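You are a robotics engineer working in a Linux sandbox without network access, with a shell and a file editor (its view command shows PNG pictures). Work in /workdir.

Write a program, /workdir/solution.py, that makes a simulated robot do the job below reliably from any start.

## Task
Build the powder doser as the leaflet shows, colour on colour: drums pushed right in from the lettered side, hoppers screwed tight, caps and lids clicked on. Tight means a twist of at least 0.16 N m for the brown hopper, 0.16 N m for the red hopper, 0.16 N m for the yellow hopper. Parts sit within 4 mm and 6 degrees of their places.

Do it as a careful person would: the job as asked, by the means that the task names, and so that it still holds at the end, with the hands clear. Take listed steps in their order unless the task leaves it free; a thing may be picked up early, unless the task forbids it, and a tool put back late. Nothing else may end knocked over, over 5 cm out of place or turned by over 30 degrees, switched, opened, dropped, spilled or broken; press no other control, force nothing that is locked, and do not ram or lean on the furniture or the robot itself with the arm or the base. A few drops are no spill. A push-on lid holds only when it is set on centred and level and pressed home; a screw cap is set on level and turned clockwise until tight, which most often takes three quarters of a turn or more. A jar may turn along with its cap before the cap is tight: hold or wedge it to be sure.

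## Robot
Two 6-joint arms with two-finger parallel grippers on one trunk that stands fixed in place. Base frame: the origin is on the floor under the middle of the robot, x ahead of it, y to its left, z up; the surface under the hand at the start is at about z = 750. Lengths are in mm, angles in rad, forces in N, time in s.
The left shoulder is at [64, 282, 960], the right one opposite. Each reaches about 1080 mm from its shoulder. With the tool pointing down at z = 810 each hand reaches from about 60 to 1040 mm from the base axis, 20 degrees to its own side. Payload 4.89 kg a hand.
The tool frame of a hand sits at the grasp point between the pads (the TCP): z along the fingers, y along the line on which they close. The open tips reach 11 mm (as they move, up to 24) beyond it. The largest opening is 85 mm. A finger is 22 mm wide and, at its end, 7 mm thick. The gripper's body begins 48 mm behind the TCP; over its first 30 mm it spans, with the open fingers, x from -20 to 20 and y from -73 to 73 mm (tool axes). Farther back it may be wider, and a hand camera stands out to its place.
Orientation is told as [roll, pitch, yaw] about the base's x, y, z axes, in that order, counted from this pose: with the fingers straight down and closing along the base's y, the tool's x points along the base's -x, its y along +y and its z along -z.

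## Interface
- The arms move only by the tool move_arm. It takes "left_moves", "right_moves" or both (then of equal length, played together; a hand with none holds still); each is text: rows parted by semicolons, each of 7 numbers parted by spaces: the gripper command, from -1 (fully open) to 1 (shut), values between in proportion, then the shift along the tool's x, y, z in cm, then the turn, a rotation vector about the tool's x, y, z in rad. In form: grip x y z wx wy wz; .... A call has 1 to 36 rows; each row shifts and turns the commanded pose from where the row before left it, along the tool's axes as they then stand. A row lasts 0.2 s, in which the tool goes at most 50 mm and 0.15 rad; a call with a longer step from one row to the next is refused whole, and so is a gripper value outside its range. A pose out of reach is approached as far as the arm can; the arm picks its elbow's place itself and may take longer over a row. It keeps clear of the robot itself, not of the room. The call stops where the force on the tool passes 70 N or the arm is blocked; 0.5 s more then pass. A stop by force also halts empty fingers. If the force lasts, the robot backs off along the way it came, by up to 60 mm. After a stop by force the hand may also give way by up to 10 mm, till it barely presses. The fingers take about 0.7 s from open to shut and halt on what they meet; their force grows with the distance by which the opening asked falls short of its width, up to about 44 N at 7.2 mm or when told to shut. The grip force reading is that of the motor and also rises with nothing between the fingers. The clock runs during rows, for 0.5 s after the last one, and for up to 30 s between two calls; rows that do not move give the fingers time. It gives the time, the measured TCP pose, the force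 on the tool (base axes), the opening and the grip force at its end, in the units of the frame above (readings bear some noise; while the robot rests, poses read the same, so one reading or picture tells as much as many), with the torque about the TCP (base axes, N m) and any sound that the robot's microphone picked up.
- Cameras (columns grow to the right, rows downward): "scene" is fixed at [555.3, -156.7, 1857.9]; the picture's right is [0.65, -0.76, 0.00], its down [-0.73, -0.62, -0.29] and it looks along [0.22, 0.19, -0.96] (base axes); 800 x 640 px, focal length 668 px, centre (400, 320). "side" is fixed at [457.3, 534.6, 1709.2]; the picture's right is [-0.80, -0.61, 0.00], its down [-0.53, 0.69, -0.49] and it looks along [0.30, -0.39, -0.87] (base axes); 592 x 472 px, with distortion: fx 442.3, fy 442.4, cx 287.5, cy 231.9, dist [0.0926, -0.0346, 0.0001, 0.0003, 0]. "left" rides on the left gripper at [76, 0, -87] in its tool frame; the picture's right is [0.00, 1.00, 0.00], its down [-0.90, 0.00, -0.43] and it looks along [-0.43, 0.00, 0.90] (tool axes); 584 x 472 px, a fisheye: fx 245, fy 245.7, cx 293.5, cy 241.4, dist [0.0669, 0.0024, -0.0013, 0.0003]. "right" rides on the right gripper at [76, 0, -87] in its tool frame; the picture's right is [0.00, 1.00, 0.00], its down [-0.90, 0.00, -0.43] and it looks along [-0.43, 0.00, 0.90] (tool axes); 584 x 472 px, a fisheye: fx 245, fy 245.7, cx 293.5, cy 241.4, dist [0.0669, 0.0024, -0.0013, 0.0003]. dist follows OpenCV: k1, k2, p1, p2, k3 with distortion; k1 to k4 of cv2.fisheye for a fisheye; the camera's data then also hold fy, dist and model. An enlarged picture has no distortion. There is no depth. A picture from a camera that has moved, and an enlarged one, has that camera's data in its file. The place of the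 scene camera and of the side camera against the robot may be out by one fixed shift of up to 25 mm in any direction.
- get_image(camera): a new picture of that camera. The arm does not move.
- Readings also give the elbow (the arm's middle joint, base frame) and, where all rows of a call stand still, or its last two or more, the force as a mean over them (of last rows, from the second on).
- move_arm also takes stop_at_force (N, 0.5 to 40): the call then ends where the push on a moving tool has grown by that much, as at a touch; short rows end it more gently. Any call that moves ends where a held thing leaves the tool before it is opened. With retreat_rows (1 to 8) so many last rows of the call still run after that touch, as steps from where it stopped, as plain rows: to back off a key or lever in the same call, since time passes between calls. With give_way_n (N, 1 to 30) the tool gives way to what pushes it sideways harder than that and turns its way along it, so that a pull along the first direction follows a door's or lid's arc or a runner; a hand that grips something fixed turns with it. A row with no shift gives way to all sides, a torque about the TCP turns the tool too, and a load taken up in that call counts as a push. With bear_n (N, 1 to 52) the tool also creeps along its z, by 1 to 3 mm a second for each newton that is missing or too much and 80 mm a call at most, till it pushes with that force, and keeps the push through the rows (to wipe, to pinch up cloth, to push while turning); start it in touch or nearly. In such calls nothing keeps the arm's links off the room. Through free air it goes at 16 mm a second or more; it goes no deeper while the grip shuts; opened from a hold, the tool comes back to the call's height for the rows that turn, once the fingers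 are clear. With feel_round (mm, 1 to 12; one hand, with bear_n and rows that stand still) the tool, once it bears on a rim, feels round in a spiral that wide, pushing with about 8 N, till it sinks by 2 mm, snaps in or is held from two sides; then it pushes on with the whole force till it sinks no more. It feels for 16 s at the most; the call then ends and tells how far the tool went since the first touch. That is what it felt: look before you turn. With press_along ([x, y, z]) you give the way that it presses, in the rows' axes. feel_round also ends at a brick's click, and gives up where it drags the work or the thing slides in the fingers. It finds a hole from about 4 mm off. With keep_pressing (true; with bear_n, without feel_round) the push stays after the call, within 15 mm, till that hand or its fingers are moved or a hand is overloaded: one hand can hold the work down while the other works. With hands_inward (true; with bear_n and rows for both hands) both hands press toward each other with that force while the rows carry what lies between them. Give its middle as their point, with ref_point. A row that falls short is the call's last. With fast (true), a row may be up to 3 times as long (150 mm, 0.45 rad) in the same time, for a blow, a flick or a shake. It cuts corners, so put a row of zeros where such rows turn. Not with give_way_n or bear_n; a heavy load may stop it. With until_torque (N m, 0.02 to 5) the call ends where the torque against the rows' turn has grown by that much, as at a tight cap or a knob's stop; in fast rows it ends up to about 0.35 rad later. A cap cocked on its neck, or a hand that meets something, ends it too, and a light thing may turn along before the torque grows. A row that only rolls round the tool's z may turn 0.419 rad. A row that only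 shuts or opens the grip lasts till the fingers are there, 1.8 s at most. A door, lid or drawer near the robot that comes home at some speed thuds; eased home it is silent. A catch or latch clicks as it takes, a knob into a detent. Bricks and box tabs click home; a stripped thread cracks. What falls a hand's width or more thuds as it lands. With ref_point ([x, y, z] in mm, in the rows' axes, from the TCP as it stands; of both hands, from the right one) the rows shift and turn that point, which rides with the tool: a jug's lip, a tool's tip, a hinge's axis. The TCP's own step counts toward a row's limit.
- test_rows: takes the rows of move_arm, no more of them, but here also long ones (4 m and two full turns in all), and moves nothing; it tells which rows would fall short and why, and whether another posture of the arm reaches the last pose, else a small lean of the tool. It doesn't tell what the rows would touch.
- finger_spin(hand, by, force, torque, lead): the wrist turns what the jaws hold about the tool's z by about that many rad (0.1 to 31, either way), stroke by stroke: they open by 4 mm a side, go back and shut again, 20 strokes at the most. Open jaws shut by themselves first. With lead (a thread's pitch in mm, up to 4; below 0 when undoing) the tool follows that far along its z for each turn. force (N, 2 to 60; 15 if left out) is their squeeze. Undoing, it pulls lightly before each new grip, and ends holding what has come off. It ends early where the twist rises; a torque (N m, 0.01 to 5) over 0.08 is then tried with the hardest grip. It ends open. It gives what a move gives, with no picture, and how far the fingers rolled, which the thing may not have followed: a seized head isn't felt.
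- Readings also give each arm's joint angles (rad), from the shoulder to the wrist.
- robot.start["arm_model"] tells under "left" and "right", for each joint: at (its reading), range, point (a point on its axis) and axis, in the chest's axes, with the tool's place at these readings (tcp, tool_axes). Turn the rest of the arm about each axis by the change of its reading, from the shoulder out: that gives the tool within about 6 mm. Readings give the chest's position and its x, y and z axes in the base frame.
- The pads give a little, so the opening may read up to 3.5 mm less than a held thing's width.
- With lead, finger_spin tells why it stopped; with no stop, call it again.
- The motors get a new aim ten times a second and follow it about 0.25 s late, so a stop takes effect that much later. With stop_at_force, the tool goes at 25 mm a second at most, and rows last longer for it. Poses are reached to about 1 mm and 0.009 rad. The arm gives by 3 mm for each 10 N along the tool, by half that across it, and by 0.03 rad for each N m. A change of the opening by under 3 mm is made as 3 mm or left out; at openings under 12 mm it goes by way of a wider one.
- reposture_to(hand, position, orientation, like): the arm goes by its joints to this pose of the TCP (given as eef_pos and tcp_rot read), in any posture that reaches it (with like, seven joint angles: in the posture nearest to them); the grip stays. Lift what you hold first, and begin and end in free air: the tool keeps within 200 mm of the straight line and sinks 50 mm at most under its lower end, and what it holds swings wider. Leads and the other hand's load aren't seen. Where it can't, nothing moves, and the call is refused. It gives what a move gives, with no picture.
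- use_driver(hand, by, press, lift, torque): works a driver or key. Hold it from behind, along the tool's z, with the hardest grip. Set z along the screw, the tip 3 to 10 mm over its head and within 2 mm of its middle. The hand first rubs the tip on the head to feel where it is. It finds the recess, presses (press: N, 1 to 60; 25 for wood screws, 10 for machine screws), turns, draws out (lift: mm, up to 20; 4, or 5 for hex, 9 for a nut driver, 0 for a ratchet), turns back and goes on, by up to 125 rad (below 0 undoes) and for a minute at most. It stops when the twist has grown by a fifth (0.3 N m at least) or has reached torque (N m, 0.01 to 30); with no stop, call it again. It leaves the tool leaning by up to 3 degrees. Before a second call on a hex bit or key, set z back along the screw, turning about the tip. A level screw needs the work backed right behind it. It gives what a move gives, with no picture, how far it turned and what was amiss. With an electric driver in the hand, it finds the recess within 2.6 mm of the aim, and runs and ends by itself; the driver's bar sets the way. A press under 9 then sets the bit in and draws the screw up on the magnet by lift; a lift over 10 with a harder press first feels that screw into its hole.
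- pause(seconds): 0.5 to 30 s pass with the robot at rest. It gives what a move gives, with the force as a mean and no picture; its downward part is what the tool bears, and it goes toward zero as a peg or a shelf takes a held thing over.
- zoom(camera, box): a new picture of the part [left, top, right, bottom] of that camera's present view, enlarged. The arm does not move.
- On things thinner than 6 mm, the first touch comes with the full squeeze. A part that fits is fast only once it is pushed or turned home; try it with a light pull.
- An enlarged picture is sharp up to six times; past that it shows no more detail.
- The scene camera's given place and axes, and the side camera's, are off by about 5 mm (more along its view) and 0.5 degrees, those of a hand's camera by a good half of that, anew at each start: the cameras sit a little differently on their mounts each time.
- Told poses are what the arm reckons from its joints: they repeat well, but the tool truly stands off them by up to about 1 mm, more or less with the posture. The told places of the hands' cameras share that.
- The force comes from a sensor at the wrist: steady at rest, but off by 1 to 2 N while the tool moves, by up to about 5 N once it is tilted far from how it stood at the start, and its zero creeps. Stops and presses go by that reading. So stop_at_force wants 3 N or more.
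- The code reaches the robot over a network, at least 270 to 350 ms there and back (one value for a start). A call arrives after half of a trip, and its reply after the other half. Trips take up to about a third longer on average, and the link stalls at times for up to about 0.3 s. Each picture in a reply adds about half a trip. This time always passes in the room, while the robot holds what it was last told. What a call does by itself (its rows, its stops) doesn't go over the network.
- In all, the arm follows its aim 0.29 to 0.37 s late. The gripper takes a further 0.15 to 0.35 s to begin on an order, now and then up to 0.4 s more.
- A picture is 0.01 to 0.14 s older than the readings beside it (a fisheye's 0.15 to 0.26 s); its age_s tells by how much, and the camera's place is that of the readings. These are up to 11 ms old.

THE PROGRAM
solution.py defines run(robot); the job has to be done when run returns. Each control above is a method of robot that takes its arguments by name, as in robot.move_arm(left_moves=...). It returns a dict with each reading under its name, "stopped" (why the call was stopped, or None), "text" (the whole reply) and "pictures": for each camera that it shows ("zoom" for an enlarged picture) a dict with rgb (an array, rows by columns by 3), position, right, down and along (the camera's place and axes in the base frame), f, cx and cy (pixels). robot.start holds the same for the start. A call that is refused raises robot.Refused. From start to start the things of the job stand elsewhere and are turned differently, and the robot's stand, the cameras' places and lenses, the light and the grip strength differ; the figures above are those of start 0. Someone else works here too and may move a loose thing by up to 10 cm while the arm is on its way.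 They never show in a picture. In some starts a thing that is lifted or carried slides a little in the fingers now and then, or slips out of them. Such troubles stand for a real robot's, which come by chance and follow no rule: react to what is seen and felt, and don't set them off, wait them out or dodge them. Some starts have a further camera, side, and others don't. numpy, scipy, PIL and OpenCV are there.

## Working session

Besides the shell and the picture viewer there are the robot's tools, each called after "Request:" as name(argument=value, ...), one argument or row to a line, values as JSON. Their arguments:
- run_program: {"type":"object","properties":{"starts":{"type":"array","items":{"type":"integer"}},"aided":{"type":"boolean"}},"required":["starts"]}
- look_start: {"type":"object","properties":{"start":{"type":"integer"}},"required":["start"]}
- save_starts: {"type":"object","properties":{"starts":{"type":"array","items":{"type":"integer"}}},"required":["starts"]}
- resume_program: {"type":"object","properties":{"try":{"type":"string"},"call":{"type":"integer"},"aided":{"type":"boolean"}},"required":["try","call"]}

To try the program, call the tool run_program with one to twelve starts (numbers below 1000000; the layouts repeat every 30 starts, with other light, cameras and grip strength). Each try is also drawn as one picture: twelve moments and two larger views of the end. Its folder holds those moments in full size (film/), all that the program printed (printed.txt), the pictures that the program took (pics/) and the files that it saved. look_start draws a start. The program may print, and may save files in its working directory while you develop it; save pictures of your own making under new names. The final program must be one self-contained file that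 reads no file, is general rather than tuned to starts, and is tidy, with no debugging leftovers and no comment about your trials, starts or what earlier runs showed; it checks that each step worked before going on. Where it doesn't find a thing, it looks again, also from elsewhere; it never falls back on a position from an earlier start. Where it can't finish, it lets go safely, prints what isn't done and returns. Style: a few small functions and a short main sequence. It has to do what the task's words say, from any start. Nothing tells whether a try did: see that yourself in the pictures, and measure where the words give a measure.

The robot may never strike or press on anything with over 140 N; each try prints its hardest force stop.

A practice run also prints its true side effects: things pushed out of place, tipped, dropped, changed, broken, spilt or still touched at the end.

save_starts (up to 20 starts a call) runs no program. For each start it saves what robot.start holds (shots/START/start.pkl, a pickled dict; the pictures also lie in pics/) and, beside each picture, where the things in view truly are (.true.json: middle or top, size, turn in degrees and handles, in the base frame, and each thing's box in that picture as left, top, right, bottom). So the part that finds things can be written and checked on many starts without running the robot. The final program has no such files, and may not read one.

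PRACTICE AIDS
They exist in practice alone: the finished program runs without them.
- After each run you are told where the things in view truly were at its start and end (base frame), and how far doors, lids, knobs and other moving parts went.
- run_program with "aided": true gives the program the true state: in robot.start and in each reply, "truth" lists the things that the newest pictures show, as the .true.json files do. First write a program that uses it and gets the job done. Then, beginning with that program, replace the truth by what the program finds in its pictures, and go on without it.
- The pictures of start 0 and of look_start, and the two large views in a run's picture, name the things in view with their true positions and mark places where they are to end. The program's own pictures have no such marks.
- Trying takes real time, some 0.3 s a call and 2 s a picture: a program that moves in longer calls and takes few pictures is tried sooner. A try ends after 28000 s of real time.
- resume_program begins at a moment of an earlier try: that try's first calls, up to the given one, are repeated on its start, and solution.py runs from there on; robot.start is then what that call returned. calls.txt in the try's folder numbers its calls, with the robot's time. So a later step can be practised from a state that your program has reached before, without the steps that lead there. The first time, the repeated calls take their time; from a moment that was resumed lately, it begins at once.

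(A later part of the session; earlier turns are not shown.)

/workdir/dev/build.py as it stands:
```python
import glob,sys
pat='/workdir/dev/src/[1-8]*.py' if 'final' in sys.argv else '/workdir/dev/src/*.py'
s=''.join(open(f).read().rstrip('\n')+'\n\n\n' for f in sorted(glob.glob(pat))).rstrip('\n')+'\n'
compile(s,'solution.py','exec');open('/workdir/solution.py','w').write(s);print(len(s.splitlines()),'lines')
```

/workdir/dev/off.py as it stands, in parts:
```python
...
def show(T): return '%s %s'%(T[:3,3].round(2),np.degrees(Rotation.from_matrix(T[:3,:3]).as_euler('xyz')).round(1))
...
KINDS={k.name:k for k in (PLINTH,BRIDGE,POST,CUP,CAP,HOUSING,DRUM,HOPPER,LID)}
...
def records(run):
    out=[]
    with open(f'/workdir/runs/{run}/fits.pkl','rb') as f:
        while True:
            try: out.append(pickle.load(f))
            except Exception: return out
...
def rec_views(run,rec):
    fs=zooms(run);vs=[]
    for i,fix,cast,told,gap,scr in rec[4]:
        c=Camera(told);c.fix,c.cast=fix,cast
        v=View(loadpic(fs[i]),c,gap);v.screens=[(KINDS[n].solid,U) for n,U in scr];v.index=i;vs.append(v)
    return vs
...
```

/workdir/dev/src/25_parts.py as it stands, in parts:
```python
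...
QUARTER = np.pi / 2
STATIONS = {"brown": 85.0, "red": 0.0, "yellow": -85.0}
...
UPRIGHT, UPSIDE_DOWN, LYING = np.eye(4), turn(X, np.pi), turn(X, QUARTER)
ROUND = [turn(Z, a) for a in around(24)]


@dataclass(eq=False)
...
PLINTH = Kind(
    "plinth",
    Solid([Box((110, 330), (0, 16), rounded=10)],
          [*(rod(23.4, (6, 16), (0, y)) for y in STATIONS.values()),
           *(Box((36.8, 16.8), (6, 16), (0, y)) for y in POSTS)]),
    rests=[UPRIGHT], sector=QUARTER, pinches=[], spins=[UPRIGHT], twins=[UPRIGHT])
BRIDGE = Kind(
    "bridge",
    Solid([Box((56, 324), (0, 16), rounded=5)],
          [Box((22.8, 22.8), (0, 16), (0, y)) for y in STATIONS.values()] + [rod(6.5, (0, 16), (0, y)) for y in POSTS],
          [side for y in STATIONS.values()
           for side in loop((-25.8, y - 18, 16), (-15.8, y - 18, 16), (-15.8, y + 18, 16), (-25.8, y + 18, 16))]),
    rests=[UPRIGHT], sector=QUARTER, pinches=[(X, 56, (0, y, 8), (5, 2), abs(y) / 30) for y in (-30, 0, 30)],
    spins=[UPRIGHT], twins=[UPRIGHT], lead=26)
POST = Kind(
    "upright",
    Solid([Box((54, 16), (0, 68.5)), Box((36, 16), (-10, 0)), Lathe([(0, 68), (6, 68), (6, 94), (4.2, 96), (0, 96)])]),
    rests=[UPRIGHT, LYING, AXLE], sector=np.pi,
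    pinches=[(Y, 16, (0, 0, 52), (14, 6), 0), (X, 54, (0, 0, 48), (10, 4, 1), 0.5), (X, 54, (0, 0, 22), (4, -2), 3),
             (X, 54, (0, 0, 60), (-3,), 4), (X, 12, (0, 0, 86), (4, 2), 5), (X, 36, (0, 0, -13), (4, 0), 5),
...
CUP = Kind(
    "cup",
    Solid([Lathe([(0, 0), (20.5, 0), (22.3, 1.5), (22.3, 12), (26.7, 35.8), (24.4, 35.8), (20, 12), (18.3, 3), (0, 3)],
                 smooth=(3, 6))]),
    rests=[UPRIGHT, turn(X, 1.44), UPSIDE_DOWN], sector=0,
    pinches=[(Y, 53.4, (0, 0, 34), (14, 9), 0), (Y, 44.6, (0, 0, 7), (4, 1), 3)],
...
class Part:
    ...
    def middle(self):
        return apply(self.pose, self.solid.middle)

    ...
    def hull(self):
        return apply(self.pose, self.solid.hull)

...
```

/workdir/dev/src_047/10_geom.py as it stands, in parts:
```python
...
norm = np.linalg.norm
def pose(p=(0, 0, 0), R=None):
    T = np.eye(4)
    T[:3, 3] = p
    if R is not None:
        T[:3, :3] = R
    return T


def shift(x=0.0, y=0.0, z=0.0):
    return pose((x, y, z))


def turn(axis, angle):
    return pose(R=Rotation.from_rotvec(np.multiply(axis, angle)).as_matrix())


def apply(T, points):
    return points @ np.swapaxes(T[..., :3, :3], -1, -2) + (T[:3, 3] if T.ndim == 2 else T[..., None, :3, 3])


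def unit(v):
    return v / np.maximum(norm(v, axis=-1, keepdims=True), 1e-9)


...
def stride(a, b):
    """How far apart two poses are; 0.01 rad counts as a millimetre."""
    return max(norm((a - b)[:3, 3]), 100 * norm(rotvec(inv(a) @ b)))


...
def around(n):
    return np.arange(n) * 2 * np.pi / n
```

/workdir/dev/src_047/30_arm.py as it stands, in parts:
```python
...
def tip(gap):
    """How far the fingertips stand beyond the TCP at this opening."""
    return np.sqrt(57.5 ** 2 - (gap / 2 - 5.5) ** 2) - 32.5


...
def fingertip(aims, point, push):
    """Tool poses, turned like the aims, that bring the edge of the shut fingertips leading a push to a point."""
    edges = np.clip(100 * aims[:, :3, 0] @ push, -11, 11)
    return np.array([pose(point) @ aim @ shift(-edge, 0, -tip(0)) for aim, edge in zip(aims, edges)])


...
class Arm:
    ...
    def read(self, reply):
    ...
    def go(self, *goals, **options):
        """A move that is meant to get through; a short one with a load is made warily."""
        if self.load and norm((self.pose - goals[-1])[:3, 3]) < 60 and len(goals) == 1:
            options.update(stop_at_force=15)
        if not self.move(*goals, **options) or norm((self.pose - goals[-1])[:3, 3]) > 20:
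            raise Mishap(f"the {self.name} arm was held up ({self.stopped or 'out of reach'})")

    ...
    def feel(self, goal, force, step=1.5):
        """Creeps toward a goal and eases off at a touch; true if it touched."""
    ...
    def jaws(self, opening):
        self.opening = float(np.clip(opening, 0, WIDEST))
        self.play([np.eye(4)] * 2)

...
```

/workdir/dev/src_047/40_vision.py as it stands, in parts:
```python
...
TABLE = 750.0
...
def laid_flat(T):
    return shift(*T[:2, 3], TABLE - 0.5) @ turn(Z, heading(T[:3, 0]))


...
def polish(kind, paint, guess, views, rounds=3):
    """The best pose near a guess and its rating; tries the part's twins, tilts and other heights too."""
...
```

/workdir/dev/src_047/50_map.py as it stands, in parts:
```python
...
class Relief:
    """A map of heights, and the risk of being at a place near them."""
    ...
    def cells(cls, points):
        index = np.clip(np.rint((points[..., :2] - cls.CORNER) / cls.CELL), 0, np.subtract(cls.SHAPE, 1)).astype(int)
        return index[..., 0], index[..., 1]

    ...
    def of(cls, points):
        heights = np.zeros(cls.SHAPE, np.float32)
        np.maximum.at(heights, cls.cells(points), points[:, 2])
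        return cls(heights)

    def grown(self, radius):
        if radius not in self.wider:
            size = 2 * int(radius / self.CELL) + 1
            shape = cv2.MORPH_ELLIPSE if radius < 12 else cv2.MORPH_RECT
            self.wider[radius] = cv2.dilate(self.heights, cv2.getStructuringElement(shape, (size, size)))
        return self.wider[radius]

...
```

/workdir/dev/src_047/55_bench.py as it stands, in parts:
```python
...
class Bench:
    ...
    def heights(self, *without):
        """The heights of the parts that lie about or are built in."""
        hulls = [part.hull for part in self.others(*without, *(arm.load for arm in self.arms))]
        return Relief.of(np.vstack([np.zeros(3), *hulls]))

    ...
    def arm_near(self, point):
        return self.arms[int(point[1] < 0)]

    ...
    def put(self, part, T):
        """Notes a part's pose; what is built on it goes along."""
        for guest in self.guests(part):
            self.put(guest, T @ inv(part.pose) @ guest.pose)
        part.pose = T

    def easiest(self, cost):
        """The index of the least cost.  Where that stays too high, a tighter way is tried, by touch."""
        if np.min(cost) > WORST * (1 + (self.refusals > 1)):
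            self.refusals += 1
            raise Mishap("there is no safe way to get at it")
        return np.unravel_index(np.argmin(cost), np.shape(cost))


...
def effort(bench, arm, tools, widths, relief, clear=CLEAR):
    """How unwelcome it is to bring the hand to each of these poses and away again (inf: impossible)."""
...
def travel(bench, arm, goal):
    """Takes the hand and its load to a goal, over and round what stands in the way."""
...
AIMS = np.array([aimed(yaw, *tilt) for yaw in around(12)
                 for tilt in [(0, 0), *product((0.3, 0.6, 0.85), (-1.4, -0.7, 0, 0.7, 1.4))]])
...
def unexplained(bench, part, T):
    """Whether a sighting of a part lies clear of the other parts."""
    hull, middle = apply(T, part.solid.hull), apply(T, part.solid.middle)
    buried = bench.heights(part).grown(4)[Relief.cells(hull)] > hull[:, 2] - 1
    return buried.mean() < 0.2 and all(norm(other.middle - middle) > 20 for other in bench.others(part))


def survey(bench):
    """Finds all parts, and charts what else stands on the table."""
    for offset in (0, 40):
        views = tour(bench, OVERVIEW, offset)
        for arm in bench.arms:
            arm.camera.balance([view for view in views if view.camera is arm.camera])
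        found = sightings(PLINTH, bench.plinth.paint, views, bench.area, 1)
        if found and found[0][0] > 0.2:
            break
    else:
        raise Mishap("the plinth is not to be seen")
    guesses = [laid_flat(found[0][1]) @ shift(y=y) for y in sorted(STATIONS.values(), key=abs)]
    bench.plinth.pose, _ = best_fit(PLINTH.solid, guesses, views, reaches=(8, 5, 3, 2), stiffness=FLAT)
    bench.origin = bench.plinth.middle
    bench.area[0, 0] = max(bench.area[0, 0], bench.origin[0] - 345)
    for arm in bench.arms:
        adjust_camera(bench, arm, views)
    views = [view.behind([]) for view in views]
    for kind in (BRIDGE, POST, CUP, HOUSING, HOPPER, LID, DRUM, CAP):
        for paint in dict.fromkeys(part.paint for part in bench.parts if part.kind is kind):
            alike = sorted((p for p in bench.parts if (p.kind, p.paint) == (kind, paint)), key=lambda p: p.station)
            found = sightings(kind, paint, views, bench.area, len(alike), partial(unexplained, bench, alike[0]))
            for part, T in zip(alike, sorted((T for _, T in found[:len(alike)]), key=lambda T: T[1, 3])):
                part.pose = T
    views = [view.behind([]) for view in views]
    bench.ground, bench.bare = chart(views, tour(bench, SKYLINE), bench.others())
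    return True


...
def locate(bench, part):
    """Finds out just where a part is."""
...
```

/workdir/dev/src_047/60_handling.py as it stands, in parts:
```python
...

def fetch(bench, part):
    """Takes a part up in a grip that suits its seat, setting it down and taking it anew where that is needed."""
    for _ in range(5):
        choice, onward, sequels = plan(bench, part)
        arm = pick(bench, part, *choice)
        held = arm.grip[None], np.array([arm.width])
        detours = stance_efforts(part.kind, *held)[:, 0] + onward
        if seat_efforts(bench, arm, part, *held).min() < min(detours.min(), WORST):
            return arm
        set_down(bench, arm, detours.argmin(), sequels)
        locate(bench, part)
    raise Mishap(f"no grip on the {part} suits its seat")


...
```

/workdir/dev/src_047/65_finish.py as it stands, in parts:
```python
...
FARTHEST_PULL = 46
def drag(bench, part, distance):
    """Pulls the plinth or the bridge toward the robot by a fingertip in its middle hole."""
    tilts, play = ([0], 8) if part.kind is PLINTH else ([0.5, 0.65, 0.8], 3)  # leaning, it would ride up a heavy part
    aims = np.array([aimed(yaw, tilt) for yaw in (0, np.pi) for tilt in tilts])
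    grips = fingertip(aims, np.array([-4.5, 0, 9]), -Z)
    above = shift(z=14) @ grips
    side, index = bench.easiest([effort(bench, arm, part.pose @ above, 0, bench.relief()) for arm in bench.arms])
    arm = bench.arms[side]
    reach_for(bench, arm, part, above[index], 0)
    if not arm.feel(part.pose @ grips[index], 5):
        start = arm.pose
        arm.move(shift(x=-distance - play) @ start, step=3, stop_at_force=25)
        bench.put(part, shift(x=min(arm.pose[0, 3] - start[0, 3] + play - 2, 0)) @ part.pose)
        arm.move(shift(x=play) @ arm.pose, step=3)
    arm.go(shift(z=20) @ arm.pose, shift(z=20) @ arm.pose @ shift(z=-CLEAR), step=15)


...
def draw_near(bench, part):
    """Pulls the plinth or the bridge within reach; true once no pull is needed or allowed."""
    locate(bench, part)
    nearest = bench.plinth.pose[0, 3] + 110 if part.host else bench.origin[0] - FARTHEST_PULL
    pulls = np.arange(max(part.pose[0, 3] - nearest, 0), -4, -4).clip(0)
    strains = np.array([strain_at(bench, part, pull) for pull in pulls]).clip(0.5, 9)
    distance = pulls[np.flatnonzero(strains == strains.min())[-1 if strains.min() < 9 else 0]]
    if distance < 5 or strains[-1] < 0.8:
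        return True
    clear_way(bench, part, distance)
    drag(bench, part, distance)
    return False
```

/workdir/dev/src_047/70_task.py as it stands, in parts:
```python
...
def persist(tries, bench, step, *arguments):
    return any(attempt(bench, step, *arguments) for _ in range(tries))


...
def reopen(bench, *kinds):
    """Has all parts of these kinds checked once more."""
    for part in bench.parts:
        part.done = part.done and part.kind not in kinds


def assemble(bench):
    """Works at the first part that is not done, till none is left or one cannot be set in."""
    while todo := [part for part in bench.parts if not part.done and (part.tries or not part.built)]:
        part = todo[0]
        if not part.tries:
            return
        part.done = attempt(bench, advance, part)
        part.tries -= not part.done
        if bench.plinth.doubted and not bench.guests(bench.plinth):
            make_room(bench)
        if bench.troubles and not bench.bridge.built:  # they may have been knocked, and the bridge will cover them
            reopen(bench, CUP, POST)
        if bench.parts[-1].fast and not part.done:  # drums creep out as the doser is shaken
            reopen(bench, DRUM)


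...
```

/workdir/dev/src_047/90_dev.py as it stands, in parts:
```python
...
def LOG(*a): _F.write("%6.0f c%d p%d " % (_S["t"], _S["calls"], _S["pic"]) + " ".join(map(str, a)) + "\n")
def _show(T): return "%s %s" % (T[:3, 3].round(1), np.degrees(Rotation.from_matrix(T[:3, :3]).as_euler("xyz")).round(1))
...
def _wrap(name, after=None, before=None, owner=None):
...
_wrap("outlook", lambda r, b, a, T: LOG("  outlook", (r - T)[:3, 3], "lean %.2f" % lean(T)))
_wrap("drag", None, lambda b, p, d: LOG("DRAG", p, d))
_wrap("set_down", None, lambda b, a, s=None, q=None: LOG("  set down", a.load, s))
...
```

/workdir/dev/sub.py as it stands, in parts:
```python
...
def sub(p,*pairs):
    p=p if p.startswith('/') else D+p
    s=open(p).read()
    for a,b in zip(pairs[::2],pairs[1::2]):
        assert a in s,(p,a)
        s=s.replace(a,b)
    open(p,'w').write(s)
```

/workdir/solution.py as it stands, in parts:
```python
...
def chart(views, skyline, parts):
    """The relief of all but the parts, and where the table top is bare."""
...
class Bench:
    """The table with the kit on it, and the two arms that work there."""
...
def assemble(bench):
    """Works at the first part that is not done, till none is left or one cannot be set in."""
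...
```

```bash
cd /workdir; grep -n "twins" dev/src/*.py | cut -c1-170; python - <<'E'
exec(open('/workdir/dev/sub.py').read())
sub('25_parts.py','''ROUND = [turn(Z, a) for a in around(24)]
''','''ROUND = [turn(Z, a) for a in around(24)]
PITCHES = [shift(y=y) for y in sorted(STATIONS.values(), key=abs)]
''','''pinches=[], spins=[UPRIGHT], twins=[UPRIGHT])''','''pinches=[], spins=[UPRIGHT], twins=PITCHES)''',
'''spins=[UPRIGHT], twins=[UPRIGHT], lead=26)''','''spins=[UPRIGHT], twins=PITCHES, lead=26)''')
sub('55_bench.py','''    guesses = [laid_flat(found[0][1]) @ shift(y=y) for y in sorted(STATIONS.values(), key=abs)]
''','''    guesses = laid_flat(found[0][1]) @ PITCHES
''','buried.mean() < 0.2','buried.mean() < 0.3')
sub('60_handling.py','''def fetch(bench, part):
    """Takes a part up in a grip that suits its seat, setting it down and taking it anew where that is needed."""
''','''def uncover(bench, cup):
    """Lifts off and lays back cloth that hangs at a cup's rim, where a corner of it would catch."""
    arm, relief, rim = bench.arm_near(cup.middle), bench.relief(), cup.hull[:, 2].max()
    near = (Relief.of(cup.hull).grown(11) > 0) & (bench.ground > rim)
    if near.sum() < 10 or bench.ground[near].max() > rim + 50:
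        return
    bench.ground[near] = TABLE
    way = unit(np.r_[Relief.CORNER + Relief.CELL * np.argwhere(near).mean(0) - cup.middle[:2], 0])
    tools = pose(np.r_[cup.middle[:2], rim - 8] + 44 * way) @ AIMS @ shift(z=-tip(0))
    up, back = shift(z=57), pose(45 * way)
    cost = effort(bench, arm, tools, 49, bench.heights()) + 10 * norm(tools[:, :3, 1] @ np.c_[way, Z], axis=1) ** 2
    cost += effort(bench, arm, np.array([up @ tools, back @ up @ tools]), 49, relief).max(0)
    tool, arm.opening = tools[bench.easiest(cost)], 60
    travel(bench, arm, up @ tool)
    if not arm.feel(tool, 5, step=4):
        arm.jaws(0)
        if arm.gap < 6:
            arm.go(up @ tool, back @ up @ tool, back @ shift(z=22) @ tool, step=6)
        arm.jaws(60)
    arm.go(shift(z=50) @ arm.pose, step=10)


def fetch(bench, part):
    """Takes a part up in a grip that suits its seat, setting it down and taking it anew where that is needed."""
    if part.kind is CUP and not part.built:
        uncover(bench, part)
''')
E
cat > /tmp/t.py <<'E'
exec(open('/workdir/dev/off.py').read())
# 1: burial of the flush bridge
P=Relief.of(apply(laid_flat(shift(806.5,50.6)),PLINTH.solid.hull)).grown(4)
for y in (51,136):
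    h=apply(laid_flat(shift(888,y)),BRIDGE.solid.hull);print('buried',y,(P[Relief.cells(h)]>h[:,2]-1).mean())
# 2: no wrong jumps
n=0
for d in sorted(glob.glob('/workdir/runs/04[67]_start*')+glob.glob('/workdir/runs/045_start9*')):
    run=os.path.basename(d)
    rs=[r for r in records(run) if r[0]=='examine' and r[1] in('bridge','plinth')]
    for r in rs[:6]:
        vs=rec_views(run,r);k=KINDS[r[1]];rt,T=polish(k,r[2],r[3],vs);n+=1
        if stride(T,r[3])>6: print(run,r[4][-1][0]+1,r[1],show(r[3]),'->',show(T),'%.2f'%rt,flush=True)
print(n,'checked')
E
OMP_NUM_THREADS=1 timeout 560 python /tmp/t.py
```

```text
dev/src/25_parts.py:22:    twins: list  # motions that hardly change its looks
dev/src/25_parts.py:30:        return np.array(self.twins if self is DRUM else self.spins)
dev/src/25_parts.py:50:        poses = np.array([self.grounded(rest @ twin) for rest in self.rests for twin in self.twins])
dev/src/25_parts.py:82:    rests=[UPRIGHT], sector=QUARTER, pinches=[], spins=[UPRIGHT], twins=[UPRIGHT])
dev/src/25_parts.py:90:    spins=[UPRIGHT], twins=[UPRIGHT], lead=26)
dev/src/25_parts.py:98:    spins=ROUND[::12], twins=[UPRIGHT], lead=10)
dev/src/25_parts.py:105:    spins=ROUND, twins=[UPRIGHT, shift(z=36) @ UPSIDE_DOWN], lead=10)
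dev/src/25_parts.py:111:    spins=ROUND, twins=[UPRIGHT, shift(z=17) @ UPSIDE_DOWN], lead=9, proud=1.5)
dev/src/25_parts.py:121:    spins=[UPRIGHT], twins=ROUND[::6], lead=14)
dev/src/25_parts.py:131:    spins=[UPRIGHT], twins=[turn(X, a) for a in around(18)], lead=36.7, proud=11)
dev/src/25_parts.py:139:    spins=ROUND, twins=[UPRIGHT, shift(z=118.3) @ UPSIDE_DOWN], lead=8.7, proud=4.3)
dev/src/25_parts.py:146:    spins=ROUND, twins=[UPRIGHT], lead=6, proud=1.4, brinks=(turn(X, 1.25),))
dev/src/40_vision.py:339:    """The best pose near a guess and its rating; tries the part's twins, tilts and other heights too."""
dev/src/40_vision.py:349:    best, T = winner([guess] + likeliest([guess @ twin for twin in kind.twins], 1))
dev/src/40_vision.py:355:        starts += likeliest([T @ twin for twin in kind.twins[1:]], 2)
dev/src/55_bench.py:253:        rivals = [T @ twin for twin in part.kind.twins if norm(rotvec(twin)) > 0.8]
dev/src/55_bench.py:256:    twins = sorted((T @ twin for twin in part.kind.twins), key=lambda U: stride(U, part.pose))
dev/src/55_bench.py:258:        return twins[0], True
dev/src/55_bench.py:259:    contrasts = np.nan_to_num([bore_contrast(U, views) for U in twins], nan=0.09)
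dev/src/55_bench.py:260:    return twins[contrasts.argmax()], contrasts.max() > 0.12 or np.sort(contrasts)[-2] < 0.06
buried 51 0.22541165999109924
buried 136 0.17044948820649755
047_start124 86 bridge [891.16  66.16 753.52] [ 5.9 13.   4.4] -> [888.55  49.8  753.04] [ 0.7 18.3  0.6] 0.24
047_start124 92 bridge [887.83 136.44 749.92] [0.  0.1 0. ] -> [887.89  51.31 749.84] [-0.  0.  0.] 0.70
047_start124 140 bridge [888.2  136.52 750.49] [ 0.1  0.4 -0.1] -> [888.06  51.49 750.28] [ 0.   0.4 -0.1] 0.65
112 checked
```

```bash
cd /workdir; python - <<'E'
exec(open('/workdir/dev/sub.py').read())
sub('65_finish.py','''    """Pulls the plinth or the bridge toward the robot by a fingertip in its middle hole."""
''','''    """Pulls the plinth or the bridge toward the robot, or pushes it off, by a fingertip in its middle hole."""
''','''    grips = fingertip(aims, np.array([-4.5, 0, 9]), -Z)
    above''','''    grips = fingertip(aims, np.array([-4.5, 0, 9]), -Z)
    if distance < 0:  # a fingertip can push only with its flank
        grips, play = np.vstack([turn(Z, QUARTER) @ grips, turn(Z, -QUARTER) @ grips]), -4.5
    above''','''        bench.put(part, shift(x=min(arm.pose[0, 3] - start[0, 3] + play - 2, 0)) @ part.pose)
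''','''        bench.put(part, shift(x=arm.pose[0, 3] - start[0, 3] + 0.7 * play) @ part.pose)
''','''    """Pulls the plinth or the bridge within reach; true once no pull is needed or allowed."""
    locate(bench, part)
    nearest = bench.plinth.pose[0, 3] + 110 if part.host else bench.origin[0] - FARTHEST_PULL
    pulls = np.arange(max(part.pose[0, 3] - nearest, 0), -4, -4).clip(0)
''','''    """Pulls the plinth or the bridge within reach, or the bridge off the plinth; true once no more is to be gained."""
    locate(bench, part)
    room = part.pose[0, 3] - (bench.plinth.pose[0, 3] + 110 if part.host else bench.origin[0] - FARTHEST_PULL)
    pulls = np.arange(abs(room), -4, -4).clip(0) * (-1 if part.host and -35 < room < 0 else room > 0)
''','''    if distance < 5 or''','''    if abs(distance) < 5 or''')
sub('70_task.py','''            reopen(bench, CUP, POST)
''','''            reopen(bench, CUP, POST)
            if part is bench.bridge:
                persist(3, bench, draw_near, part)
''')
sub('90_dev.py','''_wrap("drag",''','''_wrap("uncover", lambda r, b, p: LOG("  uncovered?", p, [round(a.gap) for a in b.arms]))
_wrap("jaws", lambda r, a, o: sys._getframe(2).f_code.co_name == "uncover" and LOG("  jaws", o, a.gap, _show(a.pose)), owner=Arm)
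_wrap("drag",''')
E
awk 'length>120' dev/src/[1-8]*.py; sed -n 148,243p dev/src/25_parts.py; sed -n 1,40p dev/src/40_vision.py; cat dev/scene.py
```

```text
class Part:
    """One thing of the kit, and the seat that it is to take in its host."""

    def __init__(self, kind, paint, host=None, seat=(0, 0, 0)):
        self.kind, self.solid, self.paint, self.host, self.seat = kind, kind.solid, paint, host, pose(seat)
        self.station = seat[1] + (host.station if host else 0)
        self.pose, self.doubted = None, False
        self.built, self.fast, self.done = not host, not kind.proud, not host  # set in; driven home; seen to be home
        self.tries, self.misgivings = TRIES, 0  # steps left to spend on it; pictures of it in hand that left doubt

    def __str__(self):
        return f"{self.paint} {self.kind.name}" if self.paint in STATIONS else self.kind.name

    def at(self, T):
        """The part as it would be at another pose."""
        double = copy(self)
        double.pose = T
        return double

    @property
    def middle(self):
        return apply(self.pose, self.solid.middle)

    @property
    def hull(self):
        return apply(self.pose, self.solid.hull)

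    @property
    def way_out(self):
        return self.host.pose[:3, :3] @ (-X if self.kind is DRUM else Z)

    def goal(self, out=0.0):
        """Its pose when it stands so far out of its seat."""
        return pose(out * self.way_out) @ self.host.pose @ self.seat

    @property
    def berths(self):
        """Poses that it may have in its seat or on the way in; a drum droops as it comes out."""
        if not self.built or not self.host:
            return []
        if self.kind is not DRUM:
            return [self.goal(out) for out in {0, self.kind.proud}]
        return [self.goal() @ turn(Y, -1.2 / (33.5 - out)) @ shift(x=-out) for out in range(0, 30, 4)]

    def errors(self):
        """How far it stands out of its seat, how far beside it, and by what angle it is turned from it."""
        goal = self.goal()
        offset = self.middle - apply(goal, self.solid.middle)
        axis = 0 if self.kind is DRUM else 2
        angle = angle_between(goal[:3, axis], self.pose[:3, axis])
        if self.kind.sector and self.kind is not DRUM:
            angle = norm(rotvec(inv(goal) @ self.pose @ self.kind.spins), axis=1).min()
        return offset @ self.way_out, norm(np.cross(offset, self.way_out)), angle

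    def sink(self, out=0.0):
        """Takes it to have been driven in till it stands so far out."""
        self.pose = pose((out - self.errors()[0]) * self.way_out) @ self.pose

    @property
    def engaged(self):
        """Whether it still sticks in its seat, however little."""
        out, aside, _ = self.errors() if self.host.built else (np.inf, 0, 0)
        return -5 < out < self.kind.lead and aside < 12

    @property
    def entered(self):
        out, aside, angle = self.errors()
        return out < self.kind.proud + max(3.5, self.kind.lead / 4) and aside < 5 and angle < 0.17

    @property
    def home(self):
        if not self.built or not self.host:
            return self.built
        out, aside, angle = self.errors()
        return self.fast and -3 < out < (1.5 if self.kind is DRUM else 3) and aside < 3 and angle < 0.085

    @property
    def finished(self):
        return self.done and not self.doubted and (not self.host or self.host.finished)


def kit():
    """All parts, in the order of the leaflet."""
    plinth = Part(PLINTH, "slate")
    bridge = Part(BRIDGE, "beech", plinth, (0, 0, 86))
    colours = sorted(STATIONS, key=lambda colour: abs(STATIONS[colour]))
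    housings = [Part(HOUSING, colour, bridge, (0, STATIONS[colour], 16)) for colour in colours]
    hoppers = [Part(HOPPER, housing.paint, housing, (0, 0, 34.5)) for housing in housings]
    return [plinth, *(Part(CUP, "white", plinth, (0, STATIONS[colour], 6)) for colour in colours),
            *(Part(POST, "beech", plinth, (0, y, 16)) for y in POSTS), bridge,
            *(Part(CAP, "black", bridge, (0, y, 16.5)) for y in POSTS), *housings,
            *(Part(DRUM, "white", housing, (-22, 0, 17)) for housing in housings), *hoppers,
            *(Part(LID, hopper.paint, hopper, (0, 0, 77.7)) for hopper in hoppers)]

# ---------------------------------------------------------------- seeing


TABLE = 750.0
PLAN_HEIGHT, PLAN_CELL, SLANTS = TABLE + 20, 2.0, 8
FLAT = np.diag([0, 0, 300, 9000, 9000, 0])  # springs that hold a fit flat on the table
# Middle and spread of log(red / green), log(green / blue) and log(brightness), with white at 0.
PAINTS = {"slate": ((0.0, 0.0, -0.8), (0.1, 0.1, 0.35)), "beech": ((0.25, 0.38, -0.25), (0.08, 0.12, 0.45)),
          "white": ((0.02, 0.04, -0.1), (0.08, 0.1, 0.6)), "black": ((0.03, 0.03, -1.4), (0.13, 0.15, 0.4)),
          "brown": ((0.43, 0.3, -0.8), (0.14, 0.15, 0.5)), "red": ((1.0, 0.14, -0.4), (0.28, 0.16, 0.7)),
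          "yellow": ((0.17, 1.15, -0.2), (0.13, 0.38, 0.7))}


def likeness(colours, paint):
    """How well colours agree with a paint, from 0 to 1."""
    r, g, b = np.moveaxis(np.log(colours + 0.02), -1, 0)
    tones = r - g, g - b, np.maximum(r, np.maximum(g, b))
    return np.exp(-0.5 * sum(((tone - middle) / spread) ** 2 for tone, middle, spread in zip(tones, *PAINTS[paint])))


def camera_pose(picture):
    axes = np.c_[picture["right"], picture["down"], picture["along"]]
    return pose(picture["position"], Rotation.from_matrix(axes).as_matrix())


def sample(image, pixels):
    if not len(pixels):
        return np.zeros(pixels.shape[:-1] + image.shape[2:], np.float32)
    maps = pixels.reshape(len(pixels), -1, 2).astype(np.float32)
    found = cv2.remap(image, maps, None, cv2.INTER_LINEAR, borderMode=cv2.BORDER_CONSTANT)
    return found.reshape(pixels.shape[:-1] + image.shape[2:]).astype(np.float32)


class Camera:
    """A hand camera: its place on the gripper as told, the correction found for that, its colour cast."""

    def __init__(self, told):
        self.told, self.fix, self.cast = told, np.eye(4), np.ones(3)

    @property
exec(open('/workdir/dev/off.py').read())
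def scene_at(run,upto=None):
    """Bench as it stood at the last logged fit (or at picture `upto`)."""
    b=Bench.__new__(Bench);r=FakeRobot(0);r.Refused=Exception;Bench.__init__(b,r)
    c=np.load(f'/workdir/runs/{run}/chart.npz');b.ground,b.bare=c['ground'].copy(),c['bare']
    for p,(n,c,T) in zip(b.parts,pickle.load(open(f'/workdir/runs/{run}/parts.pkl','rb'))): p.pose=T
    return b
def last_pose(run,kind,paint=None,upto=10**9,tag='examine'):
    return [r[3] for r in records(run) if r[0]==tag and r[1]==kind and paint in (None,r[2]) and r[4][-1][0]<upto][-1]
def built_upto(b,part):
    for p in b.parts[1:]:
        if p is part: break
        p.pose=p.goal();p.built=p.done=True
def crop(b,part,half=150,k=3):
    H=b.relief(part).heights.copy();G=paint_heights(H)[::-1,::-1].copy()
    i,j=Relief.cells(part.hull);G[i,j]=255
    i,j=Relief.cells(part.middle);h=half//2
    return cv2.resize(G[i-h:i+h,j-h:j+h][::-1,::-1],None,fx=k,fy=k,interpolation=cv2.INTER_NEAREST)
```

```bash
cd /workdir; sed -n 196,202p runs/047_start124/calls.txt; cat > dev/resume_build.py <<'E'
# solution.py = dev build that goes on from call 200 of 047_start124, up to the first cap
exec(open('/workdir/dev/off.py').read())
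import base64,zlib,subprocess
run='047_start124';c=np.load(f'/workdir/runs/{run}/chart.npz');P=pickle.load(open(f'/workdir/runs/{run}/parts.pkl','rb'))
rs=records(run);cam=lambda p:[r for r in rs if r[4][-1][0]==p-1][0][4][-1][1:3]
data=dict(g=c['ground'],b=c['bare'],P=[T for _,_,T in P],cams=[cam(103),cam(111)])
blob=base64.b64encode(zlib.compress(pickle.dumps(data))).decode()
subprocess.run(['python','/workdir/dev/build.py'])
open('/workdir/solution.py','a').write(f'''
import base64,zlib
_D=pickle.loads(zlib.decompress(base64.b64decode("{blob}")))
def _run(robot):
    pics={{n: robot.get_image(camera=n)["pictures"][n] for n in ("left","right")}}
    robot.start=dict(robot.pause(seconds=0.5),pictures=pics)
    b=Bench(robot);b.ground,b.bare=_D["g"].copy(),_D["b"]
    for a,(f,c) in zip(b.arms,_D["cams"]): a.camera.fix,a.camera.cast=f,c
    for p,T in zip(b.parts,_D["P"]): p.pose=T
    b.origin=b.plinth.middle;b.plinth.pose=laid_flat(shift(806.5,50.6));b.bridge.pose=laid_flat(shift(924.6,52.2))
    b.parts[1].pose=shift(583.9,0.7,749.5);b.area[0,0]=500
    persist(4,b,draw_near,b.bridge)
    for p in b.parts[7:]: p.tries=0
    assemble(b);persist(6,b,withdraw)
    print([(str(p),p.finished) for p in b.parts[:8]])
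''')
E
OMP_NUM_THREADS=1 python dev/resume_build.py
```

```text
196 394.3 s move_arm
197 397.3 s move_arm
198 401.1 s move_arm
199 402.5 s move_arm
200 405.1 s move_arm
201 407.1 s move_arm
202 407.4 s zoom
2207 lines
```

Request:
resume_program(
  try="047_start124",
  call=200,
)

```text
start 124: the program ran to its end; ended at 852 s after 194 calls; force stops 0; side effects: none; picture: runs/052_start124/film.png
truly, at the start (base frame, mm): doser plinth middle [845.0, 50.0, 758.0], turned -90.0 degrees; doser bridge middle [963.0, 52.0, 758.0], turned -89.0 degrees; beech upright middle [955.0, 265.0, 813.0], turned -90.0 degrees; beech upright middle [955.0, -165.0, 813.0], turned -90.0 degrees; portion cup middle [729.0, 182.0, 768.0], turned 24.0 degrees; brown valve housing middle [706.0, 53.0, 779.0], turned 129.0 degrees; dosing drum middle [778.0, 314.0, 772.0], turned -59.0 degrees; portion cup middle [974.0, 532.0, 768.0], turned 83.0 degrees; red valve housing middle [690.0, -129.0, 779.0], turned -124.0 degrees; dosing drum middle [766.0, -151.0, 772.0], turned -146.0 degrees; portion cup middle [665.0, -317.0, 768.0], turned 91.0 degrees; yellow valve housing middle [748.0, -436.0, 779.0], turned -22.0 degrees; dosing drum middle [755.0, -295.0, 776.0], turned -90.0 degrees; black locking cap middle [981.0, 397.0, 768.0], turned -123.0 degrees; black locking cap middle [1054.0, -240.0, 758.0], turned 125.0 degrees; brown hopper middle [870.0, 517.0, 780.0], turned 135.0 degrees
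truly, at the end (base frame, mm): doser plinth middle [805.0, 48.0, 758.0], turned -91.0 degrees; doser bridge middle [805.0, 49.0, 844.0], turned -90.0 degrees; beech upright middle [805.0, 193.0, 809.0], turned -90.0 degrees; beech upright middle [804.0, -97.0, 809.0], turned -90.0 degrees; portion cup middle [805.0, 48.0, 774.0], turned 27.0 degrees; brown valve housing middle [706.0, 53.0, 779.0], turned 129.0 degrees; dosing drum middle [778.0, 314.0, 772.0], turned -59.0 degrees; portion cup middle [806.0, 134.0, 774.0], turned 117.0 degrees; red valve housing middle [690.0, -129.0, 779.0], turned -124.0 degrees; dosing drum middle [766.0, -151.0, 772.0], turned -146.0 degrees; portion cup middle [804.0, -36.0, 774.0], turned 114.0 degrees; yellow valve housing middle [748.0, -436.0, 779.0], turned -22.0 degrees; dosing drum middle [755.0, -295.0, 776.0], turned -90.0 degrees; black locking cap middle [981.0, 397.0, 768.0], turned -123.0 degrees; black locking cap middle [1054.0, -240.0, 758.0], turned 125.0 degrees; brown hopper middle [870.0, 517.0, 780.0], turned 135.0 degrees
[('plinth', True), ('cup', True), ('cup', True), ('cup', True), ('upright', True), ('upright', True), ('bridge', True), ('cap', False)]
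```

```bash
cd /workdir; python dev/build.py final; cut -c1-170 runs/052_start124/log.txt | grep -v "in hand\|outlook\|refit plinth"
```

```text
2129 lines
     0 c1 p0      get_image {'camera': 'left'} None taken
     0 c2 p0      get_image {'camera': 'right'} None taken
   407 c3 p0 STEP draw_near bridge 0 wall 256 cpu 4
   415 c7 p2   examine bridge r0.29 n2 [897.2  51.7 750.5] [-0.2 -3.2  5.7] moved 27.4 
   436 c15 p6   sight bridge beech 0.50@[888  51 758]
   450 c19 p8   examine bridge r0.87 n2 [887.9  51.6 749.8] [0.  0.1 0. ] moved 0.4 
   450 c19 p8 DRAG bridge -28.647317846235865
   450 c19 p8   cost drag 0.3
   457 c21 p9   refit bridge True r0.80 n440 moved [-0.  -0.4 -0.2] 0.0 
   465 c24 p9   feel drag False short [ 0.2  0.1 -0.5] F [0.6 0.4 0.5] lean 0.50 
   473 c27 p9 STEP draw_near bridge 0 wall 310 cpu 13
   480 c31 p11   examine bridge r0.82 n2 [915.4  51.7 750.1] [ 0.1 -0.1  0.4] moved 2.8 
   480 c31 p11 STEP advance cup 0.0 wall 317 cpu 14
   490 c35 p13   examine cup r0.63 n2 [583.9   0.4 748.8] [-0.3 -0.2  4. ] moved 7.0 
   490 c35 p13   uncovered? cup [85, 85]
   490 c35 p13   cost plan 0.0
   495 c37 p14   refit cup True r0.65 n274 moved [ 0.  -0.1 -0. ] 0.0 
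   503 c40 p14   clasp left cup gap 53.2/53.4 lean 0.00 [584.2   0.4 790.5] F [0.7 0.5 2.3]
   507 c42 p14   lifted [-0. -0. 42.]
   507 c43 p15   cost join 0.0
   520 c49 p17   feel join False short [ 0.1 -0.3  3. ] F [-1.   1.   3.4] lean 0.01 [0.02 0.29 0.06]
   524 c51 p17 STEP advance cup 0.0 wall 352 cpu 16
   530 c55 p19   examine cup r0.72 n2 [805.   50.1 754.9] [-0.9 -0.  15. ] moved 1.5 
   530 c55 p19   seat cup out/aside/angle [-0.54  0.29  0.83] fast True
   530 c55 p19 STEP advance cup 85.0 wall 357 cpu 17
   540 c59 p21   examine cup r0.56 n2 [973.6 532.  749.2] [ 0.7 -0.6 -3.9] moved 0.5 
   540 c59 p21   cost uncover 1.4
   550 c61 p21   feel uncover False short [-0.6 -0.5  1.1] F [0.6 0.  0.3] lean 0.30 
   552 c62 p21   jaws 0 1.5 [953.9 578.1 802.2] [173.8  16.  119.2]
   560 c64 p21   jaws 60 60.9 [940.9 621.7 822.1] [174.5  16.1 119.4]
   563 c65 p21   uncovered? cup [61, 85]
   563 c65 p21   cost plan 1.7
   565 c67 p22   refit cup True r0.61 n272 moved [ 0.   0.2 -0. ] 0.0 
   572 c70 p22   clasp left cup gap 53.6/53.4 lean 0.26 [971.5 534.2 794.1] F [1.1 0.  0.3]
   577 c72 p22   lifted [ -0. -19.  41.]
   577 c73 p23   cost join 0.1
   592 c80 p25   feel join True short [0.6 0.1 3.1] F [1.  0.2 0.8] lean 0.25 [0.13 0.5  0.31]
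   596 c82 p25 STEP advance cup 85.0 wall 452 cpu 19
   602 c86 p27   examine cup r0.72 n2 [805.5 135.6 755.2] [-0.7 -0.  30.1] moved 1.2 
   602 c86 p27   seat cup out/aside/angle [-0.36  0.68  0.67] fast True
   602 c86 p27 STEP advance cup -85.0 wall 457 cpu 20
   616 c91 p29   examine cup r0.59 n2 [ 665.2 -315.8  749.3] [ 0.8 -0.3 -8.1] moved 2.1 
   616 c91 p29   uncovered? cup [85, 85]
   616 c91 p29   cost plan 0.0
   622 c93 p30   refit cup True r0.60 n275 moved [ 0.  -0.2 -0. ] 0.1 
   629 c96 p30   clasp right cup gap 53.6/53.4 lean 0.01 [ 664.4 -316.8  790.8] F [-0.3  0.   0.7]
   633 c98 p30   lifted [ 0. -0. 42.]
   633 c99 p31   cost join 0.0
   648 c106 p33   feel join True short [-0.4  0.5  3.5] F [0.3 0.4 0.5] lean 0.02 [0.53 0.6  0.28]
   652 c108 p33 STEP advance cup -85.0 wall 504 cpu 22
   658 c112 p35   examine cup r0.67 n2 [805.9 -33.  755.6] [ 0.5 -0.6 15.2] moved 1.8 
   658 c112 p35   seat cup out/aside/angle [-0.2   0.31  0.82] fast True
   658 c112 p35 STEP advance upright 145.0 wall 510 cpu 22
   673 c117 p37   examine upright r0.74 n2 [954.2 265.  769.9] [-0.1  0.1 -0.1] moved 0.8 
   673 c117 p37   cost plan 0.1
   679 c119 p38   refit upright True r0.79 n210 moved [-0.3  0.1 -0.1] 0.0 
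   686 c122 p38   clasp left upright gap 16.0/16.0 lean 0.26 [950.9 265.4 832.1] F [ 1.  -0.3  0.3]
   690 c124 p38   lifted [ 0.  0. 42.]
   690 c125 p39   cost join 0.1
   702 c132 p41   feel join True short [-0.5 -0.2 12. ] F [ 0.8  0.7 -0.6] lean 0.27 [8.99 0.63 0.43]
   705 c133 p41      move_arm {'bear_n': 10, 'feel_round': 3, 'press_along': [0.2698005313607124, 0.002225934500053595, 0.962913660975416]} stopped in row 3 (left hand): 
   705 c133 p41   wriggle [1.02 0.45 0.25]
   709 c135 p41 STEP advance upright 145.0 wall 556 cpu 25
   715 c139 p43   examine upright r0.70 n2 [804.5 195.3 766.6] [ 0.  -0.1 -0.2] moved 0.9 
   715 c139 p43   seat upright out/aside/angle [1.11 0.52 0.28] fast True
   715 c139 p43 STEP advance upright -145.0 wall 561 cpu 25
   729 c144 p45   examine upright r0.63 n2 [ 954.9 -163.9  770.2] [-0.1 -0.1  0.1] moved 0.4 
   729 c144 p45   cost plan 0.1
   734 c146 p46   refit upright True r0.81 n207 moved [-0.   0.1 -0.1] 0.1 
   741 c149 p46   clasp right upright gap 16.0/16.0 lean 0.27 [ 952.1 -163.8  832.3] F [-0.9 -0.8  0.6]
   745 c151 p46   lifted [-0. -0. 42.]
   745 c152 p47   cost join 0.1
   757 c159 p49   feel join True short [-0.4 -0.1  9.7] F [-0.8 -0.8 -0.3] lean 0.31 [6.69 0.36 0.23]
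   775 c160 p49      move_arm {'bear_n': 10, 'feel_round': 3, 'press_along': [0.30200739301182933, -0.004960782893037748, 0.9532926755195836]} None the right tool went si
   775 c160 p49   wriggle [-0.84  2.63  1.51]
   780 c162 p49 STEP advance upright -145.0 wall 626 cpu 27
   786 c166 p51   examine upright r0.68 n2 [803.  -95.4 766.4] [ 0.   0.1 -0.5] moved 2.5 
   786 c166 p51   seat upright out/aside/angle [0.53 0.67 0.43] fast True
   786 c166 p51 STEP advance bridge 0 wall 632 cpu 28
   799 c171 p53   examine bridge r0.84 n2 [915.7  51.4 749.7] [-0.  -0.3  0.3] moved 0.5 
   799 c171 p53   cost plan 1.6
   805 c173 p54   refit bridge True r0.81 n597 moved [-0.3 -0.1 -0.2] 0.0 
   812 c176 p54   clasp left bridge gap 55.9/56.0 lean 0.26 [915.2  55.5 775.2] F [-0.1  0.2  0.3]
   816 c178 p54   lifted [ 0. -0. 42.]
   816 c179 p55   cost join 0.1
   833 c186 p57   feel join False short [0.3 1.1 3.6] F [-0.1 -1.3  3.8] lean 0.26 [0.64 1.15 0.15]
   838 c188 p57 STEP advance bridge 0 wall 689 cpu 31
   846 c192 p59   examine bridge r0.77 n2 [803.5  49.4 835.8] [ 0.1 -0.1 -0.3] moved 0.7 
   846 c192 p59   seat bridge out/aside/angle [-0.03  0.42  0.24] fast True
   846 c192 p59 STEP withdraw  wall 696 cpu 31
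   852 c194 p59 END wall 700 cpu 31 mem 249
```

View /workdir/runs/052_start124/film.png

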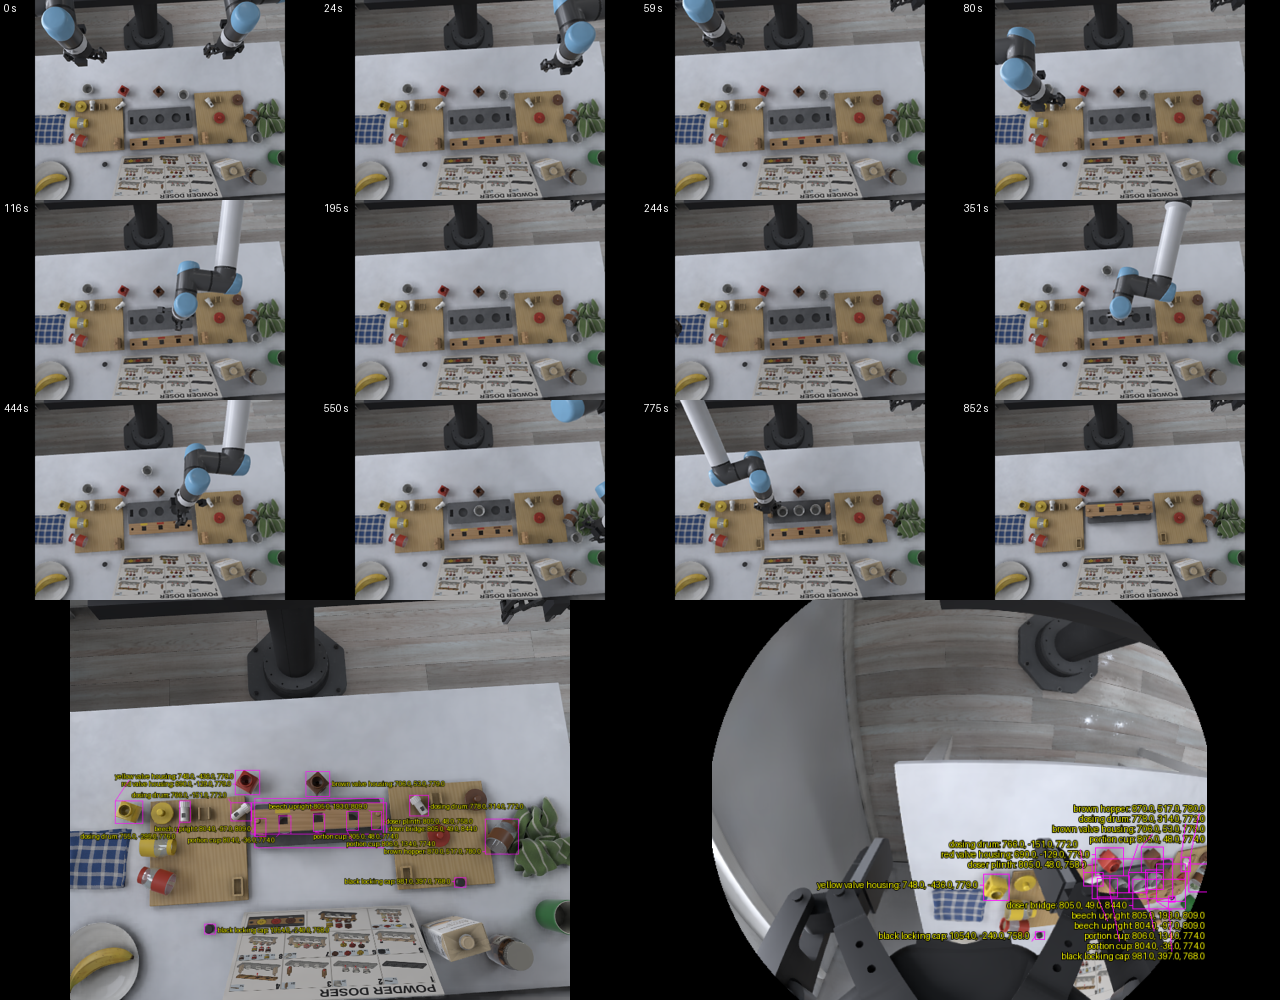

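```bash
cd /workdir; export OMP_NUM_THREADS=1; python dev/build.py >/dev/null; timeout 450 python dev/mock.py 4 2 2>&1 | grep -v "^   [a-z]* *[a-z]* .*plan" | tail -12; python dev/build.py final; python - <<'E'
import ast,re,collections
s=open('/workdir/solution.py').read();t=ast.parse(s)
words=collections.Counter(re.findall(r'[A-Za-z_]\w*',s))
defs=[n.name for n in ast.walk(t) if isinstance(n,(ast.FunctionDef,ast.ClassDef))]
defs+=[x.id for n in t.body if isinstance(n,ast.Assign) for tt in n.targets for x in ast.walk(tt) if isinstance(x,ast.Name)]
defs+=[a.asname or a.name for n in t.body if isinstance(n,(ast.Import,ast.ImportFrom)) for a in n.names]
print('unused',[d for d in defs if words[d]<2 and not d.startswith('__')])
print('longest',sorted(((n.end_lineno-n.lineno+1,n.name) for n in ast.walk(t) if isinstance(n,ast.FunctionDef)),reverse=True)[:6])
print(re.findall(r'.*(?:print\(|open\(|truth|debug|TODO|pickle|imwrite|trial).*',s))
E
cp -r dev/src dev/src_053
```

```text
   plinth False clear_way 0.0 [l w53 l0.02] set_down 0.0 DRAG plinth 34 drag 0.0
   bridge False up=[ 0. -0.  1.] DRAG bridge 36 drag 0.3
The doser is built.
   {'cup': '0/0 0/0 0/0', 'upright': '0/0 0/0', 'bridge': '-75/0', 'cap': '0/0 0/0', 'housing': '0/0 0/0 0/0', 'drum': '75/70 0/0 0/0', 'hopper': '0/0 0/0 0/0', 'lid': '0/0 0/0 0/0'}
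  calls 570 rows 4796 pics 226 cpu 33
START 2
   plinth False DRAG plinth 26 drag 0.0
   bridge False up=[ 0. -0.  1.] DRAG bridge 21 drag 0.3
The doser is built.
   {'cup': '0/0 0/0 0/0', 'upright': '0/0 0/0', 'bridge': '75/0', 'cap': '0/0 0/0', 'housing': '0/0 0/0 0/0', 'drum': '75/70 75/70 75/70', 'hopper': '0/0 0/0 0/0', 'lid': '0/0 0/0 0/0'}
  calls 602 rows 5160 pics 234 cpu 37
MEM 257.756
2129 lines
unused ['run']
longest [(36, 'join'), (27, 'survey'), (26, 'polish'), (25, '__init__'), (22, 'sightings'), (20, 'uncover')]
['        best = max(best, (support(solid, T, views).mean(), camera.fix, T), key=lambda trial: trial[0])', '        print(f"Mishap: {mishap}")', 'def reopen(bench, *kinds):', '            reopen(bench, CUP, POST)', '            reopen(bench, DRUM)', '    print("Not done: " + ", ".join(undone) if undone else "The doser is built.")']
```

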